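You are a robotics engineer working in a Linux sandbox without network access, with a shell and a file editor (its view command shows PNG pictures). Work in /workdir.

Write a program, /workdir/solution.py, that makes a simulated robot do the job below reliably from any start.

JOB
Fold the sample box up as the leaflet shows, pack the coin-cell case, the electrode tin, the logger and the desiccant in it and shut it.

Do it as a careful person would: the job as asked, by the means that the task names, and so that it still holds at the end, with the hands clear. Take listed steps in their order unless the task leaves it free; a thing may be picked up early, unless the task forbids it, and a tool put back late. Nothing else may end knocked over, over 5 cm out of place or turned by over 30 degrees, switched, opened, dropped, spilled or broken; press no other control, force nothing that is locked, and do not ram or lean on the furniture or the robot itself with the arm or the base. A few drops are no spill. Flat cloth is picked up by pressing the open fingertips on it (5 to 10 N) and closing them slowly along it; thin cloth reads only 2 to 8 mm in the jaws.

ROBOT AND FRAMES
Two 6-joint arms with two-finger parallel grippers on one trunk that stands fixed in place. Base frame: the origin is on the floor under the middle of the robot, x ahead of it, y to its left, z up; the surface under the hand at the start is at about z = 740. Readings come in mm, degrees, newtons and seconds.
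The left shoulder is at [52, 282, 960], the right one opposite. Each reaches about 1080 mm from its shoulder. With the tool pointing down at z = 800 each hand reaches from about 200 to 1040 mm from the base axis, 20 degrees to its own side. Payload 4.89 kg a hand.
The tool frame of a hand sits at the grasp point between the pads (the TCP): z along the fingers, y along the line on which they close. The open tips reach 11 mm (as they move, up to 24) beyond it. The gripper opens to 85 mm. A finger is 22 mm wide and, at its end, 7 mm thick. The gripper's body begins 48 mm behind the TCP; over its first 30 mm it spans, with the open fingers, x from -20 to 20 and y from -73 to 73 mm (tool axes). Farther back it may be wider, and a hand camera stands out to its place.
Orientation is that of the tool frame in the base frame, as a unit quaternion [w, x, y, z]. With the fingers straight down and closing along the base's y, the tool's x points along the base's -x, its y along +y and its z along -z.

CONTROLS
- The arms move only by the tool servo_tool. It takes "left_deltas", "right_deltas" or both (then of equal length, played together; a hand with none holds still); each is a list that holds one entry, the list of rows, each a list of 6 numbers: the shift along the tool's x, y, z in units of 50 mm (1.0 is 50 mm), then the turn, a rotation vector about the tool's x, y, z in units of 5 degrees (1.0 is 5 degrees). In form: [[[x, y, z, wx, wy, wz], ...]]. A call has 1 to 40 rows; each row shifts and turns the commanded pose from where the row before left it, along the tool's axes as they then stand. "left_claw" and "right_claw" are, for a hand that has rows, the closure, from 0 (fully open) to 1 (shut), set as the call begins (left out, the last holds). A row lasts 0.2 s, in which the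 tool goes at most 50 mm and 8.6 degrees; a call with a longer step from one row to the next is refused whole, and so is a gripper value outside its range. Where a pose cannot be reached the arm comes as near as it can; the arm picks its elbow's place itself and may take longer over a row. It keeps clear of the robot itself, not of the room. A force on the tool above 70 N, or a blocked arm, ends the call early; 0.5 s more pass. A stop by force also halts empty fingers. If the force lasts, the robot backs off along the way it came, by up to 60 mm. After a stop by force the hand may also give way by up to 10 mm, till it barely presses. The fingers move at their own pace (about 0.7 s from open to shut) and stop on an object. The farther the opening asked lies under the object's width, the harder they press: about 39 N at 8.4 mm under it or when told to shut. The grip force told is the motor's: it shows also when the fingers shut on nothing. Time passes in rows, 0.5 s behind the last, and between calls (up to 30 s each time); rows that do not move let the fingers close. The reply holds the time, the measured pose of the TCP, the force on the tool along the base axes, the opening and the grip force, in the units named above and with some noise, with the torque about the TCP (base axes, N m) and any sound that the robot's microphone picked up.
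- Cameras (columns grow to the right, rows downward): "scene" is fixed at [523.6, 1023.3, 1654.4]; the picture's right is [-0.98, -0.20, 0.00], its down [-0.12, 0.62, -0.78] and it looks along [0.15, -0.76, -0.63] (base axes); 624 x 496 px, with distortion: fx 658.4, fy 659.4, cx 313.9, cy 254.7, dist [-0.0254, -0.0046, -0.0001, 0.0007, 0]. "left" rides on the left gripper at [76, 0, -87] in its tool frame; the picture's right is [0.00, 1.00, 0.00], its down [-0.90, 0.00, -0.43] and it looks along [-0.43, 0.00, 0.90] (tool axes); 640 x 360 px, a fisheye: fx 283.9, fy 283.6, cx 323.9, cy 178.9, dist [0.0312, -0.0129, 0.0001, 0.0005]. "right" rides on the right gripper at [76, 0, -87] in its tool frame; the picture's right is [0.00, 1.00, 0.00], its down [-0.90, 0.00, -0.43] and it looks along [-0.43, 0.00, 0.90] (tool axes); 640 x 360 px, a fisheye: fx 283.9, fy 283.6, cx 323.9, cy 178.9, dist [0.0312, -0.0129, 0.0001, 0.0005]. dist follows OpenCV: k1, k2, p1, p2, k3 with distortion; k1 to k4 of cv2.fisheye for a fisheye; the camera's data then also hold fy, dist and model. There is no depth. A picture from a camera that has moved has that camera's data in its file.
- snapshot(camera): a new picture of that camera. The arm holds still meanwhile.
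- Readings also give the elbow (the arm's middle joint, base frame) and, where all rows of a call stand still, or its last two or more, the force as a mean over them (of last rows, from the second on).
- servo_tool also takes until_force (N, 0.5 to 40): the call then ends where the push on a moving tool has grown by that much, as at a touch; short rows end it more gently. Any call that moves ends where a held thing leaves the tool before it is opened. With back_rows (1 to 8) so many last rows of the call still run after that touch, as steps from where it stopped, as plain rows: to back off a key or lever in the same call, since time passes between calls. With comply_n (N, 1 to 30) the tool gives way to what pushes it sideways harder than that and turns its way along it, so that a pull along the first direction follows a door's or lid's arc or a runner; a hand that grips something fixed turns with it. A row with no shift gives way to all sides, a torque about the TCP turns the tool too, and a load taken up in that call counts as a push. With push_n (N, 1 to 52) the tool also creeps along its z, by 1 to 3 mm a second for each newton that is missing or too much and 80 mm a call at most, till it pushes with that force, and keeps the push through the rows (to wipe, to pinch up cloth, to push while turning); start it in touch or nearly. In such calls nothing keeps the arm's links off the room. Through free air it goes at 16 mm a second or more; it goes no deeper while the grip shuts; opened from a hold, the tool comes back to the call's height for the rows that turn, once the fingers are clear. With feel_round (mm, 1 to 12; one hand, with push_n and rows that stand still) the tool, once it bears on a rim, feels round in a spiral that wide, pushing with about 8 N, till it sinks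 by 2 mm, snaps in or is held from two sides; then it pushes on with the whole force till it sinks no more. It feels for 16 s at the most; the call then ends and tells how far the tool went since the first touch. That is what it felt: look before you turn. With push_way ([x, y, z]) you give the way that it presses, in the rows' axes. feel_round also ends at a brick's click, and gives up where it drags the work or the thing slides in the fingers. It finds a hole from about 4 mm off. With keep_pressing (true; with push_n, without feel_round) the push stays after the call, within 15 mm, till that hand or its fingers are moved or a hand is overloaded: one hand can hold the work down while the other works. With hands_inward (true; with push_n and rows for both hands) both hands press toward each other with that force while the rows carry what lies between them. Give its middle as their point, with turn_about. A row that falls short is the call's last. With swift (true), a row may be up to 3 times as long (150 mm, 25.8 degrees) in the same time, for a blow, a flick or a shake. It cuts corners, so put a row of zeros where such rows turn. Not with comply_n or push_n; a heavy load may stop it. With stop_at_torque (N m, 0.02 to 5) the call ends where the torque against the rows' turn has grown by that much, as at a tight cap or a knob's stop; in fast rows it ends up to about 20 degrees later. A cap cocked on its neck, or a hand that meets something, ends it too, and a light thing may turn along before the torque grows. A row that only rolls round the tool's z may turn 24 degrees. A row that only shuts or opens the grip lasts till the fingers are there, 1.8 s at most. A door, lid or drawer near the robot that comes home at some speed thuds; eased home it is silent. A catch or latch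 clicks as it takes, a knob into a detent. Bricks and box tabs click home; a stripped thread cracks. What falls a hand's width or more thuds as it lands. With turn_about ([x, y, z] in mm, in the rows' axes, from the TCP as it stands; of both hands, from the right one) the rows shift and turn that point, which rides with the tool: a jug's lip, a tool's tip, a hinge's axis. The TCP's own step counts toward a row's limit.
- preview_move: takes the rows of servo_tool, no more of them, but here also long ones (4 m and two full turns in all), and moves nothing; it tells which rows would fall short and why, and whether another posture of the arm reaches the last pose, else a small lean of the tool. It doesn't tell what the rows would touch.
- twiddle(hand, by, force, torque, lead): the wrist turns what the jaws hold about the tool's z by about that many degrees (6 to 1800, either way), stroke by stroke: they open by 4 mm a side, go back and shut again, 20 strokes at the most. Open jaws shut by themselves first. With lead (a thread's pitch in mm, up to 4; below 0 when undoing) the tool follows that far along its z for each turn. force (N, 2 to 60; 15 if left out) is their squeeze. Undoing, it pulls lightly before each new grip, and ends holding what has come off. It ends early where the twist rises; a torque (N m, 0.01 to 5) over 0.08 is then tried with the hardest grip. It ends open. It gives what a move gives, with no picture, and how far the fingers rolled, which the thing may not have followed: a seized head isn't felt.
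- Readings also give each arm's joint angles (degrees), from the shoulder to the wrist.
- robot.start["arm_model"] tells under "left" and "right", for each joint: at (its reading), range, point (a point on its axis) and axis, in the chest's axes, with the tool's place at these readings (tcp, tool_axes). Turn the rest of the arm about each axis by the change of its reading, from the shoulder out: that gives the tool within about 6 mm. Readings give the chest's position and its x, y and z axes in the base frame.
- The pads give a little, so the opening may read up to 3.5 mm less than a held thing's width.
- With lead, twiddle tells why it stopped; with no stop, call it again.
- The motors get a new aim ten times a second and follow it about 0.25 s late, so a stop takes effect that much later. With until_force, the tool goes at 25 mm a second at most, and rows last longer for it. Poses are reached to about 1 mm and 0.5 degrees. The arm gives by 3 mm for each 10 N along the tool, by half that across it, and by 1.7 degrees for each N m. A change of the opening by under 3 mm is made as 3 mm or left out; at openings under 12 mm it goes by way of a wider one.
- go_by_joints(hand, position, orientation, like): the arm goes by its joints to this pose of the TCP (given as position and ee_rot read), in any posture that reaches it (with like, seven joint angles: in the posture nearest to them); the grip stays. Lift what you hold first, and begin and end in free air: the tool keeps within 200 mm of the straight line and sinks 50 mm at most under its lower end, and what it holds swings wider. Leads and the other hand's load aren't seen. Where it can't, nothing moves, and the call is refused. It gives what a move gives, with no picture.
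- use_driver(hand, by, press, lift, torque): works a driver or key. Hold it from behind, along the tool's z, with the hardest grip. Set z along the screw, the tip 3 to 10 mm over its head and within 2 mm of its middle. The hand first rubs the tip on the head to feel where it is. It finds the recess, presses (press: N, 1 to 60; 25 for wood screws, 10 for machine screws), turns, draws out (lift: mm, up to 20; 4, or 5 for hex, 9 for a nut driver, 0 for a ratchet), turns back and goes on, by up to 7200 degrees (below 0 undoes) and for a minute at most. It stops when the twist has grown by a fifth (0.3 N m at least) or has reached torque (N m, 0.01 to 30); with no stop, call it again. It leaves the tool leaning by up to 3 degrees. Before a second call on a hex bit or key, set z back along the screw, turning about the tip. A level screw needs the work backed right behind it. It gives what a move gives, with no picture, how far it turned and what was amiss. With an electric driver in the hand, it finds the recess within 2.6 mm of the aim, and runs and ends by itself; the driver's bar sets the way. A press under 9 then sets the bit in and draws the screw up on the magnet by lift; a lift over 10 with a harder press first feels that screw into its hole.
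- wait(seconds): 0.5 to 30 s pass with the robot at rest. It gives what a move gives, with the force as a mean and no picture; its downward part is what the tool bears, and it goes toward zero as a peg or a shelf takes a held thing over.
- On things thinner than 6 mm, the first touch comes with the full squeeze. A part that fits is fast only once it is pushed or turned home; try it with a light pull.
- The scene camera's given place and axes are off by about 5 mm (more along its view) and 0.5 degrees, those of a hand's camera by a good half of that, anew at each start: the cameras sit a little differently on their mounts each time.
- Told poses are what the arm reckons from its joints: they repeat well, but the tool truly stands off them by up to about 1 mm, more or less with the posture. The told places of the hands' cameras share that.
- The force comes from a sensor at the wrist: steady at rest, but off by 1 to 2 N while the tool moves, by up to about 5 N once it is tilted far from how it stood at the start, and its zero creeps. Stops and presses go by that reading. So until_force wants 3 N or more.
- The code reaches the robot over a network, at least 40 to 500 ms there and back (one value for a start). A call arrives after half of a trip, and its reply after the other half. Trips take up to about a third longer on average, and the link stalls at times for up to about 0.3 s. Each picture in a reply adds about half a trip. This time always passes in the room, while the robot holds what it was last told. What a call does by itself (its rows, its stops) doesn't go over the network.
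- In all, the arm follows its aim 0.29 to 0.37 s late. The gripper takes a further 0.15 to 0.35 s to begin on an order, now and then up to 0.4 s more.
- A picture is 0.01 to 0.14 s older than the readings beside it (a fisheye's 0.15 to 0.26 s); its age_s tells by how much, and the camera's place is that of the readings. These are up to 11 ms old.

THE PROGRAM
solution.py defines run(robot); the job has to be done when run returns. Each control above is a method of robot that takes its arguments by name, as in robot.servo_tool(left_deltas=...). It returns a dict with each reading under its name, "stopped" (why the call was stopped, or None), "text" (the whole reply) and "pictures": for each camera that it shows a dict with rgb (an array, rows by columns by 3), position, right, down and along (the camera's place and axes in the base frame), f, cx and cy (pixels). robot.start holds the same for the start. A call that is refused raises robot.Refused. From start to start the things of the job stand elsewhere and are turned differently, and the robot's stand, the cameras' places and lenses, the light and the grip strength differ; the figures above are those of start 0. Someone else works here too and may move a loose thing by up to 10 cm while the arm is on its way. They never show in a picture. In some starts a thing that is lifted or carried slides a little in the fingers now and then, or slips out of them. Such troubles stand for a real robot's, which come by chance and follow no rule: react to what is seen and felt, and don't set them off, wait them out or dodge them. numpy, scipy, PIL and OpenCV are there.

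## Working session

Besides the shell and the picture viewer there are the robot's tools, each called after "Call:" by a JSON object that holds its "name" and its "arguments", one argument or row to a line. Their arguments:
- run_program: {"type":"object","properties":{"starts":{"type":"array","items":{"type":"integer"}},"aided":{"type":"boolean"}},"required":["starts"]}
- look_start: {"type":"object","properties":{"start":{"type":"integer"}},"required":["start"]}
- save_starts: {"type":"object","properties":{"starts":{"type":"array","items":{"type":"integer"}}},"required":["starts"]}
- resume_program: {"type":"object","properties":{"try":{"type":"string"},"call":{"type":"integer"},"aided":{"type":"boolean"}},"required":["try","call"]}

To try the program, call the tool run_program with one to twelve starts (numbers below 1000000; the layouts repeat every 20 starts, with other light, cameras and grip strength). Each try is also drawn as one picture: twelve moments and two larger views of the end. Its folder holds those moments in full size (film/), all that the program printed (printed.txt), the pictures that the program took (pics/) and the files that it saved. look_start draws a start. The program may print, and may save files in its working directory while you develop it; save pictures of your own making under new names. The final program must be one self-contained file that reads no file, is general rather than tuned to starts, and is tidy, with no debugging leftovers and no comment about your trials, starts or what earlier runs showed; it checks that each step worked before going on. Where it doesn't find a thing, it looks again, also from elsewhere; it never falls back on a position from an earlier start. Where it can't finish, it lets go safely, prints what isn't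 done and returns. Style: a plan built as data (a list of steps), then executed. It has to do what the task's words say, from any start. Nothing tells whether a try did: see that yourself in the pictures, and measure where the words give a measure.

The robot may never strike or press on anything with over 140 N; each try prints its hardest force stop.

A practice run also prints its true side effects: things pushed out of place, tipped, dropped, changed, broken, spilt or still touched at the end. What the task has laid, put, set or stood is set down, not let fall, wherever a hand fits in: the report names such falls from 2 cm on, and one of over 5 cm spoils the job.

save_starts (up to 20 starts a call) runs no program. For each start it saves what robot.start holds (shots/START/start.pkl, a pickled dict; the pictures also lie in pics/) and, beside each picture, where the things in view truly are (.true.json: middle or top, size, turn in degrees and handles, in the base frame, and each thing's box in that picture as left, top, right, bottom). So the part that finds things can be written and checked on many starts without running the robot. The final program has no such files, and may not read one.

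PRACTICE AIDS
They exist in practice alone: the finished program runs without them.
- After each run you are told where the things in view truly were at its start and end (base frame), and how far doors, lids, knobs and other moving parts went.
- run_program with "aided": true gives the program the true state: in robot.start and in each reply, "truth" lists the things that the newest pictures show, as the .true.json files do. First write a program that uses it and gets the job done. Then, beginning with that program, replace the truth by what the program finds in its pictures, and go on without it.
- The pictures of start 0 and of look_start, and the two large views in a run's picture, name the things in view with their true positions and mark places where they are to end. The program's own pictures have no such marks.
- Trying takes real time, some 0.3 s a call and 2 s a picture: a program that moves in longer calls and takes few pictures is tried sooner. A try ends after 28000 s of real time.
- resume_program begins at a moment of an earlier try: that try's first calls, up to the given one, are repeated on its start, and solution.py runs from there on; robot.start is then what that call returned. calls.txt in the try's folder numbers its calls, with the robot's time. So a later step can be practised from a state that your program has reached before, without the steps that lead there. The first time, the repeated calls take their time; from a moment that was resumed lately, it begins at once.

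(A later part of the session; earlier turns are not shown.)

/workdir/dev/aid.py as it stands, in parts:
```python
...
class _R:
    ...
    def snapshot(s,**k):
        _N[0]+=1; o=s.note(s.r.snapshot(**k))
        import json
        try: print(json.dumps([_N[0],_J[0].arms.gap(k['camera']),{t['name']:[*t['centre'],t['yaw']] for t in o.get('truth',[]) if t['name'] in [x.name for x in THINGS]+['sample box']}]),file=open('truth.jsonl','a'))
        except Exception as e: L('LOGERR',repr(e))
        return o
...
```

View /workdir/pics/a.png

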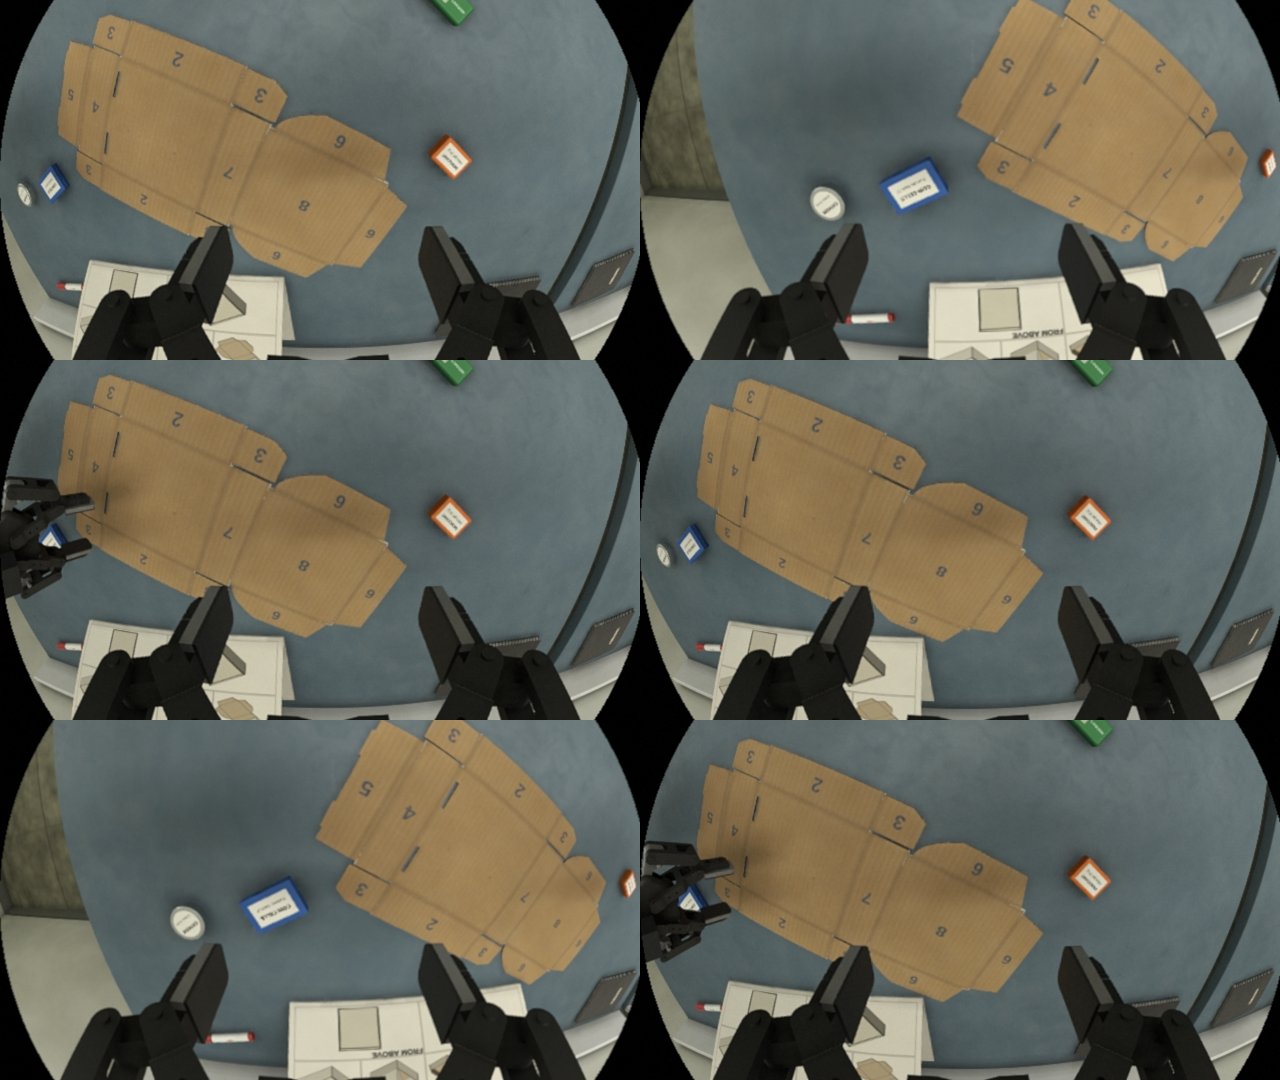

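```bash
cd /workdir; cp solution.py keep_054.py; cat > solution.py <<'E'
def run(robot):
    print(robot.start["text"])
    robot.snapshot(camera="scene"); robot.snapshot(camera="left"); robot.snapshot(camera="right")
E
```

```text
(no output)
```

Call:
{"name": "resume_program", "arguments": {
  "try": "054_start105",
  "call": 28
}}

```text
start 105: the program ran to its end; ended at 42 s after 3 calls; force stops 1, the hardest at 70 N; side effects: none; picture: runs/055_start105/film.png
truly, at the start (base frame, mm): sample box middle [755.0, -60.0, 741.0], turned -27.0 degrees; coin-cell case middle [824.0, -326.0, 748.0], turned -64.0 degrees; sample box inside top [756.0, -59.0, 743.0], turned -27.0 degrees; electrode tin middle [848.0, -451.0, 749.0], turned -56.0 degrees; logger middle [587.0, 303.0, 748.0], turned 50.0 degrees; desiccant middle [782.0, 328.0, 748.0], turned -129.0 degrees; sample box left back ear middle [709.0, 91.0, 741.0], turned to 0.0 degrees (shut 90.0, open 0.0); sample box left lid wing middle [770.0, 188.0, 741.0], turned to 0.0 degrees (shut 90.0, open 0.0); sample box inner wall middle [677.0, -214.0, 741.0], turned to 0.0 degrees (shut 90.0, open 0.0); sample box left side middle [657.0, -11.0, 741.0], turned to 0.0 degrees (shut 90.0, open 0.0); sample box wall top middle [690.0, -188.0, 741.0], turned to -0.0 degrees (shut 90.0, open 0.0); sample box lid middle [857.0, 139.0, 741.0], turned to 0.0 degrees (shut 90.0, open 0.0); sample box front wall middle [703.0, -163.0, 741.0], turned to -0.0 degrees (shut 90.0, open 0.0); sample box left front ear middle [605.0, -113.0, 741.0], turned to -0.0 degrees (shut 90.0, open 0.0); sample box back wall middle [807.0, 42.0, 741.0], turned to -0.0 degrees (shut 90.0, open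 0.0); sample box lid flap middle [904.0, 233.0, 741.0], turned to 0.0 degrees (shut 90.0, open 0.0)
truly, at the end (base frame, mm): sample box middle [761.0, -62.0, 742.0], turned -28.0 degrees; coin-cell case middle [824.0, -326.0, 748.0], turned -64.0 degrees; sample box inside top [761.0, -60.0, 743.0], turned -28.0 degrees; electrode tin middle [848.0, -451.0, 749.0], turned -56.0 degrees; logger middle [587.0, 303.0, 748.0], turned 50.0 degrees; desiccant middle [782.0, 328.0, 748.0], turned -129.0 degrees; sample box left side middle [663.0, -11.0, 742.0], turned to 0.3 degrees (shut 90.0, open 0.0); sample box front wall middle [707.0, -164.0, 742.0], turned to 0.2 degrees (shut 90.0, open 0.0); sample box wall top middle [694.0, -189.0, 742.0], turned to -0.0 degrees (shut 90.0, open 0.0); sample box right side middle [858.0, -113.0, 742.0], turned to 0.2 degrees (shut 90.0, open 0.0); sample box right front ear middle [804.0, -215.0, 742.0], turned to 0.2 degrees (shut 90.0, open 0.0); sample box left back ear middle [717.0, 90.0, 742.0], turned to 0.0 degrees (shut 90.0, open 0.0); sample box inner wall middle [681.0, -214.0, 742.0], turned to -0.0 degrees (shut 90.0, open 0.0); sample box left front ear middle [610.0, -113.0, 742.0], turned to 0.0 degrees (shut 90.0, open 0.0); sample box back wall middle [814.0, 40.0, 742.0], turned to -0.0 degrees (shut 90.0, open 0.0); sample box right back ear middle [911.0, -12.0, 742.0], turned to 0.1 degrees (shut 90.0, open 0.0)
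truly, parts that move: sample box left back ear turns from 90 (shut) to 0 (open) degrees: 0 at the start, 0 to 0 on the way, 0 at the end; sample box left lid wing turns from 90 (shut) to 0 (open) degrees: 0 at the start, 0 to 0 on the way, 0 at the end; sample box inner wall turns from 90 (shut) to 0 (open) degrees: 0 at the start, 0 to 0 on the way, -0 at the end; sample box left side turns from 90 (shut) to 0 (open) degrees: 0 at the start, 0 to 0.3 on the way, 0.3 at the end; sample box wall top turns from 90 (shut) to 0 (open) degrees: -0 at the start, -0 to -0 on the way, -0 at the end; sample box lid turns from 90 (shut) to 0 (open) degrees: 0 at the start, 0 to 0 on the way, 0 at the end; sample box front wall turns from 90 (shut) to 0 (open) degrees: -0 at the start, -0 to 0.2 on the way, 0.2 at the end; sample box left front ear turns from 90 (shut) to 0 (open) degrees: -0 at the start, -0 to -0 on the way, 0 at the end
time: 41.1
left_position: [630.5, 10.3, 883.5]
left_ee_rot: [-0.026, 0.24, 0.969, -0.059]
left_contact_force: [-0.4, 0.4, -0.8]
left_torque: [-0.06, -0.05, 0.0]
left_finger_gap: 30.4
left_grip_force: 0.1
left_joint angles: [22.2, 35.0, 0.0, 82.5, 115.5, 82.8, -5.8]
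left_elbow: [283.1, 320.9, 1307.9]
right_position: [750.7, -109.1, 881.6]
right_ee_rot: [0.199, -0.504, 0.834, 0.106]
right_contact_force: [-0.4, 0.1, -0.5]
right_torque: [0.0, -0.07, -0.07]
right_finger_gap: 52.7
right_grip_force: 0.0
right_joint angles: [7.6, 35.9, 0.0, 90.8, 143.6, 69.9, -51.6]
right_elbow: [306.0, -380.0, 1303.9]
left joints allow a turn about the tool's z of: [170.0, -180.0]
right joints allow a turn about the tool's z of: [220.0, -120.0]
chest position: [-0.2, -0.0, 960.1]
chest axes: [[1.0, 0.0, 0.0], [0.0, 1.0, 0.0], [0.0, 0.0, 1.0]]
stops so far: 1, the hardest at 70 N
```

Call:
{"name": "resume_program", "arguments": {
  "try": "054_start105",
  "call": 27
}}

```text
start 105: the program ran to its end; ended at 40 s after 3 calls; force stops 1, the hardest at 70 N; side effects: sample box is still touched; picture: runs/056_start105/film.png
truly, at the start (base frame, mm): sample box middle [755.0, -60.0, 741.0], turned -27.0 degrees; coin-cell case middle [824.0, -326.0, 748.0], turned -64.0 degrees; sample box inside top [756.0, -59.0, 743.0], turned -27.0 degrees; electrode tin middle [848.0, -451.0, 749.0], turned -56.0 degrees; logger middle [587.0, 303.0, 748.0], turned 50.0 degrees; desiccant middle [782.0, 328.0, 748.0], turned -129.0 degrees; sample box left back ear middle [709.0, 91.0, 741.0], turned to 0.0 degrees (shut 90.0, open 0.0); sample box left lid wing middle [770.0, 188.0, 741.0], turned to 0.0 degrees (shut 90.0, open 0.0); sample box inner wall middle [677.0, -214.0, 741.0], turned to 0.0 degrees (shut 90.0, open 0.0); sample box left side middle [657.0, -11.0, 741.0], turned to 0.0 degrees (shut 90.0, open 0.0); sample box wall top middle [690.0, -188.0, 741.0], turned to -0.0 degrees (shut 90.0, open 0.0);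 sample box lid middle [857.0, 139.0, 741.0], turned to 0.0 degrees (shut 90.0, open 0.0); sample box front wall middle [703.0, -163.0, 741.0], turned to -0.0 degrees (shut 90.0, open 0.0); sample box left front ear middle [605.0, -113.0, 741.0], turned to -0.0 degrees (shut 90.0, open 0.0); sample box back wall middle [807.0, 42.0, 741.0], turned to -0.0 degrees (shut 90.0, open 0.0); sample box lid flap middle [904.0, 233.0, 741.0], turned to 0.0 degrees (shut 90.0, open 0.0)
truly, at the end (base frame, mm): sample box middle [760.0, -62.0, 741.0], turned -28.0 degrees; coin-cell case middle [824.0, -326.0, 748.0], turned -64.0 degrees; sample box inside top [761.0, -61.0, 743.0], turned -28.0 degrees; electrode tin middle [848.0, -451.0, 749.0], turned -56.0 degrees; logger middle [587.0, 303.0, 748.0], turned 50.0 degrees; desiccant middle [782.0, 328.0, 748.0], turned -129.0 degrees; sample box left side middle [663.0, -11.0, 742.0], turned to 0.3 degrees (shut 90.0, open 0.0); sample box front wall middle [707.0, -164.0, 742.0], turned to 0.2 degrees (shut 90.0, open 0.0); sample box wall top middle [694.0, -189.0, 742.0], turned to -0.0 degrees (shut 90.0, open 0.0); sample box right side middle [858.0, -113.0, 742.0], turned to 0.2 degrees (shut 90.0, open 0.0); sample box left back ear middle [717.0, 90.0, 742.0], turned to 0.0 degrees (shut 90.0, open 0.0); sample box right front ear middle [804.0, -215.0, 742.0], turned to 0.2 degrees (shut 90.0, open 0.0); sample box left front ear middle [610.0, -113.0, 742.0], turned to 0.0 degrees (shut 90.0, open 0.0); sample box inner wall middle [680.0, -214.0, 742.0], turned to -0.0 degrees (shut 90.0, open 0.0); sample box back wall middle [814.0, 40.0, 742.0], turned to -0.0 degrees (shut 90.0, open 0.0); sample box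 right back ear middle [910.0, -12.0, 742.0], turned to 0.1 degrees (shut 90.0, open 0.0)
truly, parts that move: sample box left back ear turns from 90 (shut) to 0 (open) degrees: 0 at the start, 0 to 0 on the way, 0 at the end; sample box left lid wing turns from 90 (shut) to 0 (open) degrees: 0 at the start, 0 to 0 on the way, 0 at the end; sample box inner wall turns from 90 (shut) to 0 (open) degrees: 0 at the start, 0 to 0 on the way, -0 at the end; sample box left side turns from 90 (shut) to 0 (open) degrees: 0 at the start, 0 to 0.3 on the way, 0.3 at the end; sample box wall top turns from 90 (shut) to 0 (open) degrees: -0 at the start, -0 to -0 on the way, -0 at the end; sample box lid turns from 90 (shut) to 0 (open) degrees: 0 at the start, 0 to 0 on the way, 0 at the end; sample box front wall turns from 90 (shut) to 0 (open) degrees: -0 at the start, -0 to 0.2 on the way, 0.2 at the end; sample box left front ear turns from 90 (shut) to 0 (open) degrees: -0 at the start, -0 to -0 on the way, 0 at the end
time: 39.4
left_position: [631.9, 10.3, 765.6]
left_ee_rot: [-0.027, 0.241, 0.968, -0.06]
left_contact_force: [0.3, -0.2, 0.8]
left_torque: [0.04, 0.0, 0.0]
left_finger_gap: 30.4
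left_grip_force: 0.1
left_joint angles: [22.1, 44.2, 0.0, 86.6, 128.7, 82.8, -5.9]
left_elbow: [332.1, 301.9, 1264.9]
right_position: [751.5, -110.4, 765.7]
right_ee_rot: [0.197, -0.506, 0.833, 0.107]
right_contact_force: [-2.3, -1.5, 7.0]
right_torque: [-0.05, 0.13, -0.06]
right_finger_gap: 52.1
right_grip_force: 1.5
right_joint angles: [7.4, 46.7, 0.0, 92.6, 155.7, 69.7, -52.1]
right_elbow: [366.0, -373.0, 1251.9]
left joints allow a turn about the tool's z of: [170.0, -180.0]
chest position: [-0.3, 0.1, 960.1]
chest axes: [[1.0, 0.0, 0.0002], [0.0, 1.0, -0.0001], [-0.0002, 0.0001, 1.0]]
stops so far: 1, the hardest at 70 N
stopped in row 5 (right hand): the force on the tool passed its limit at 70 N (the readings are from after the stop); the commanded pose is now the measured one
```

Call:
{"name": "resume_program", "arguments": {
  "try": "054_start105",
  "call": 26
}}

```text
start 105: the program ran to its end; ended at 38 s after 3 calls; force stops 0; side effects: sample box is still touched; sample box left side is still touched; picture: runs/057_start105/film.png
truly, at the start (base frame, mm): sample box middle [755.0, -60.0, 741.0], turned -27.0 degrees; coin-cell case middle [824.0, -326.0, 748.0], turned -64.0 degrees; sample box inside top [756.0, -59.0, 743.0], turned -27.0 degrees; electrode tin middle [848.0, -451.0, 749.0], turned -56.0 degrees; logger middle [587.0, 303.0, 748.0], turned 50.0 degrees; desiccant middle [782.0, 328.0, 748.0], turned -129.0 degrees; sample box left back ear middle [709.0, 91.0, 741.0], turned to 0.0 degrees (shut 90.0, open 0.0); sample box left lid wing middle [770.0, 188.0, 741.0], turned to 0.0 degrees (shut 90.0, open 0.0); sample box inner wall middle [677.0, -214.0, 741.0], turned to 0.0 degrees (shut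 90.0, open 0.0); sample box left side middle [657.0, -11.0, 741.0], turned to 0.0 degrees (shut 90.0, open 0.0); sample box wall top middle [690.0, -188.0, 741.0], turned to -0.0 degrees (shut 90.0, open 0.0); sample box lid middle [857.0, 139.0, 741.0], turned to 0.0 degrees (shut 90.0, open 0.0); sample box front wall middle [703.0, -163.0, 741.0], turned to -0.0 degrees (shut 90.0, open 0.0); sample box left front ear middle [605.0, -113.0, 741.0], turned to -0.0 degrees (shut 90.0, open 0.0); sample box back wall middle [807.0, 42.0, 741.0], turned to -0.0 degrees (shut 90.0, open 0.0); sample box lid flap middle [904.0, 233.0, 741.0], turned to 0.0 degrees (shut 90.0, open 0.0)
truly, at the end (base frame, mm): sample box middle [756.0, -61.0, 741.0], turned -27.0 degrees; coin-cell case middle [824.0, -326.0, 748.0], turned -64.0 degrees; sample box inside top [757.0, -59.0, 743.0], turned -27.0 degrees; electrode tin middle [848.0, -451.0, 749.0], turned -56.0 degrees; logger middle [587.0, 303.0, 748.0], turned 50.0 degrees; desiccant middle [782.0, 328.0, 748.0], turned -129.0 degrees; sample box left side middle [658.0, -11.0, 741.0], turned to -0.0 degrees (shut 90.0, open 0.0); sample box front wall middle [704.0, -163.0, 741.0], turned to 0.0 degrees (shut 90.0, open 0.0); sample box wall top middle [691.0, -189.0, 742.0], turned to -0.0 degrees (shut 90.0, open 0.0); sample box right side middle [854.0, -111.0, 741.0], turned to 0.0 degrees (shut 90.0, open 0.0); sample box right front ear middle [801.0, -213.0, 741.0], turned to 0.0 degrees (shut 90.0, open 0.0); sample box left back ear middle [710.0, 91.0, 742.0], turned to 0.0 degrees (shut 90.0, open 0.0); sample box left front ear middle [606.0, -113.0, 741.0], turned to 0.0 degrees (shut 90.0, open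 0.0); sample box inner wall middle [678.0, -214.0, 742.0], turned to -0.0 degrees (shut 90.0, open 0.0); sample box back wall middle [808.0, 42.0, 741.0], turned to 0.0 degrees (shut 90.0, open 0.0); sample box right back ear middle [905.0, -9.0, 742.0], turned to 0.0 degrees (shut 90.0, open 0.0)
truly, parts that move: sample box left back ear turns from 90 (shut) to 0 (open) degrees: 0 at the start, 0 to 0 on the way, 0 at the end; sample box left lid wing turns from 90 (shut) to 0 (open) degrees: 0 at the start, 0 to 0 on the way, 0 at the end; sample box inner wall turns from 90 (shut) to 0 (open) degrees: 0 at the start, 0 to 0 on the way, -0 at the end; sample box left side turns from 90 (shut) to 0 (open) degrees: 0 at the start, 0 to 0 on the way, -0 at the end; sample box wall top turns from 90 (shut) to 0 (open) degrees: -0 at the start, -0 to -0 on the way, -0 at the end; sample box lid turns from 90 (shut) to 0 (open) degrees: 0 at the start, 0 to 0 on the way, 0 at the end; sample box front wall turns from 90 (shut) to 0 (open) degrees: -0 at the start, -0 to -0 on the way, 0 at the end; sample box left front ear turns from 90 (shut) to 0 (open) degrees: -0 at the start, -0 to -0 on the way, 0 at the end
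time: 37.9
left_position: [626.2, 8.3, 763.2]
left_ee_rot: [-0.007, 0.194, 0.981, 0.003]
left_contact_force: [-14.9, 8.5, 5.7]
left_torque: [0.05, 0.33, -0.3]
left_finger_gap: 30.4
left_grip_force: 0.1
left_joint angles: [25.0, 44.3, 0.0, 86.8, 130.2, 90.1, 2.6]
left_elbow: [326.1, 287.9, 1263.9]
right_position: [749.9, -109.2, 764.3]
right_ee_rot: [0.196, -0.506, 0.833, 0.108]
right_contact_force: [0.4, -1.0, 33.7]
right_torque: [-0.12, -0.13, -0.33]
right_finger_gap: 56.5
right_grip_force: 10.8
right_joint angles: [7.5, 46.9, 0.0, 92.5, 155.7, 69.6, -52.2]
right_elbow: [367.0, -373.0, 1250.9]
left joints allow a turn about the tool's z of: [170.0, -170.0]
chest position: [-1.0, 0.2, 959.9]
chest axes: [[1.0, 0.0, 0.0013], [0.0, 1.0, -0.0003], [-0.0013, 0.0003, 1.0]]
```

```bash
cd /workdir; cp keep_054.py solution.py; cmp solution.py final.py && echo restored; ls runs/056_start105/pics runs/057_start105/pics; python3 - <<'E'
import cv2,numpy as np,glob
rows=[]
for d in ('runs/057_start105/','runs/056_start105/'):
    fs=sorted(glob.glob(d+'pics/*.png'))[-3:]
    print(fs)
    ims=[cv2.imread(f) for f in fs]
    ims=[cv2.resize(i,(int(i.shape[1]*400/i.shape[0]),400)) for i in ims if i is not None]
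    rows.append(np.hstack(ims))
w=min(r.shape[1] for r in rows)
cv2.imwrite('pics/a.png',np.vstack([r[:,:w] for r in rows]))
E
```

```text
restored
runs/056_start105/pics:
034_scene.json
034_scene.png
035_left.json
035_left.png
036_right.json
036_right.png

runs/057_start105/pics:
033_scene.json
033_scene.png
034_left.json
034_left.png
035_right.json
035_right.png
['runs/057_start105/pics/033_scene.png', 'runs/057_start105/pics/034_left.png', 'runs/057_start105/pics/035_right.png']
['runs/056_start105/pics/034_scene.png', 'runs/056_start105/pics/035_left.png', 'runs/056_start105/pics/036_right.png']
```

View /workdir/pics/a.png

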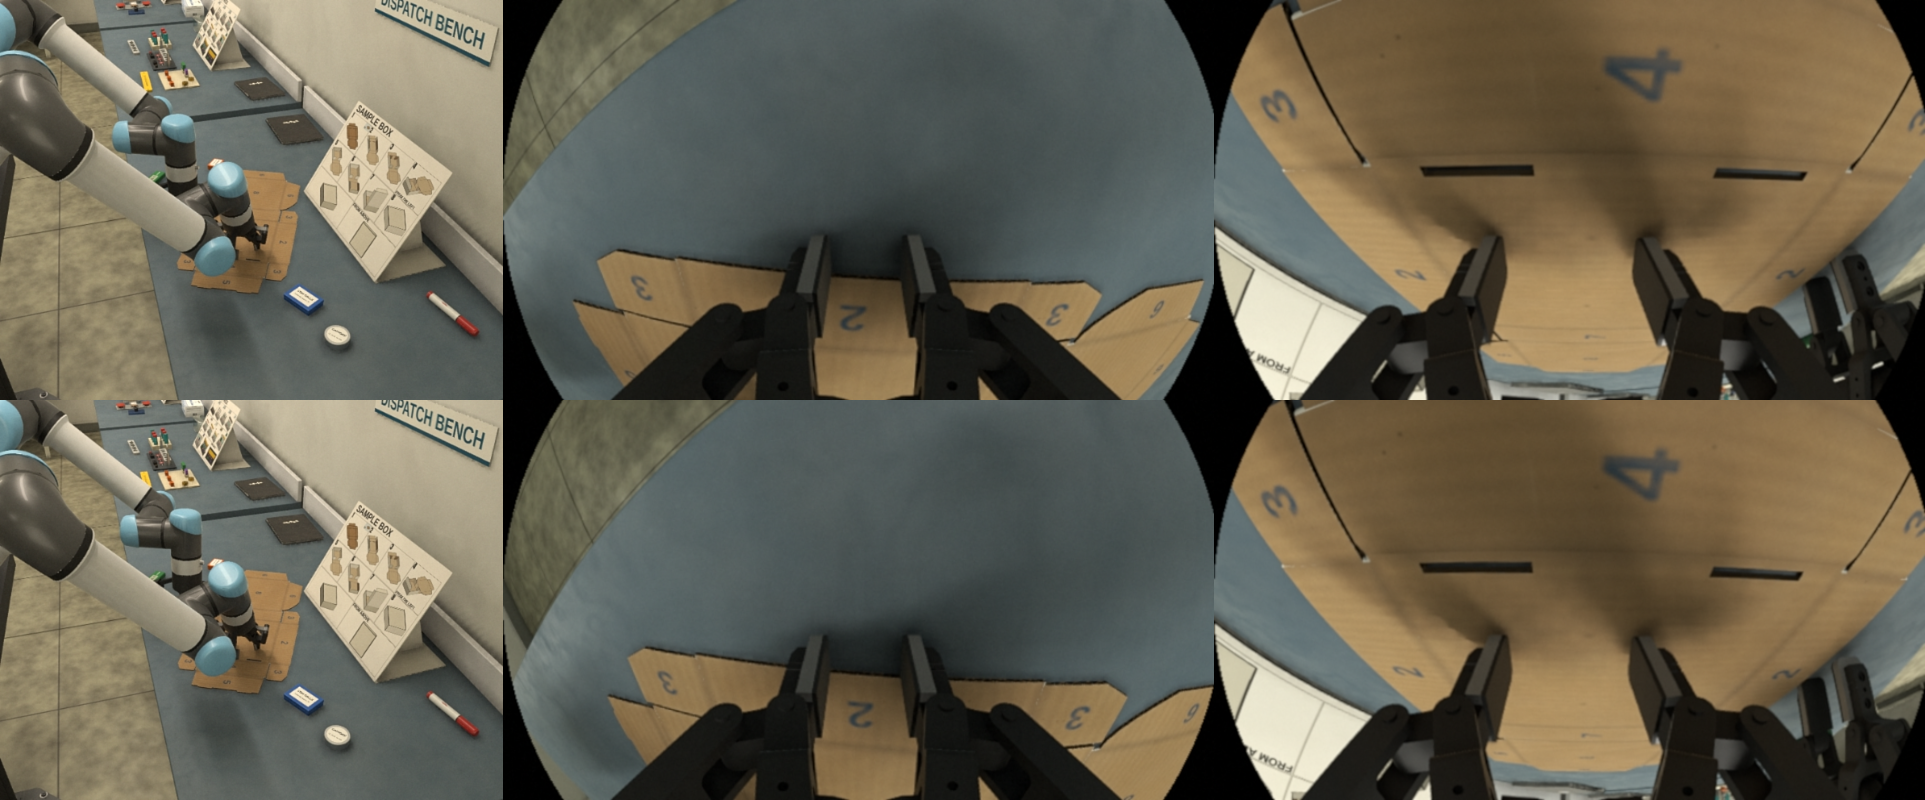

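```bash
cd /workdir; cmp solution.py final.py && echo restored; grep -l "passed its limit" runs/0[3-5]*/printed.txt | while read f; do echo "$f: $(grep 'passed its limit' $f | cut -c1-110 | head -3 | tr '\n' '|')"; done; ls -d runs/0[3-5]* | wc -l
```

```text
restored
runs/033_start12/printed.txt: bite |l [-135.9  254.9   -0.4] e[-1.3  0.3  2.2] a0.0 F[-3.3  0.7  5.7] stopped in row 14 (left hand): the for|
runs/054_start105/printed.txt: fold up one side: stopped in row 5 (right hand): the force on the tool passed its limit at 70 N (the readings |
runs/056_start105/printed.txt: stopped in row 5 (right hand): the force on the tool passed its limit at 70 N (the readings are from after the|
80
```

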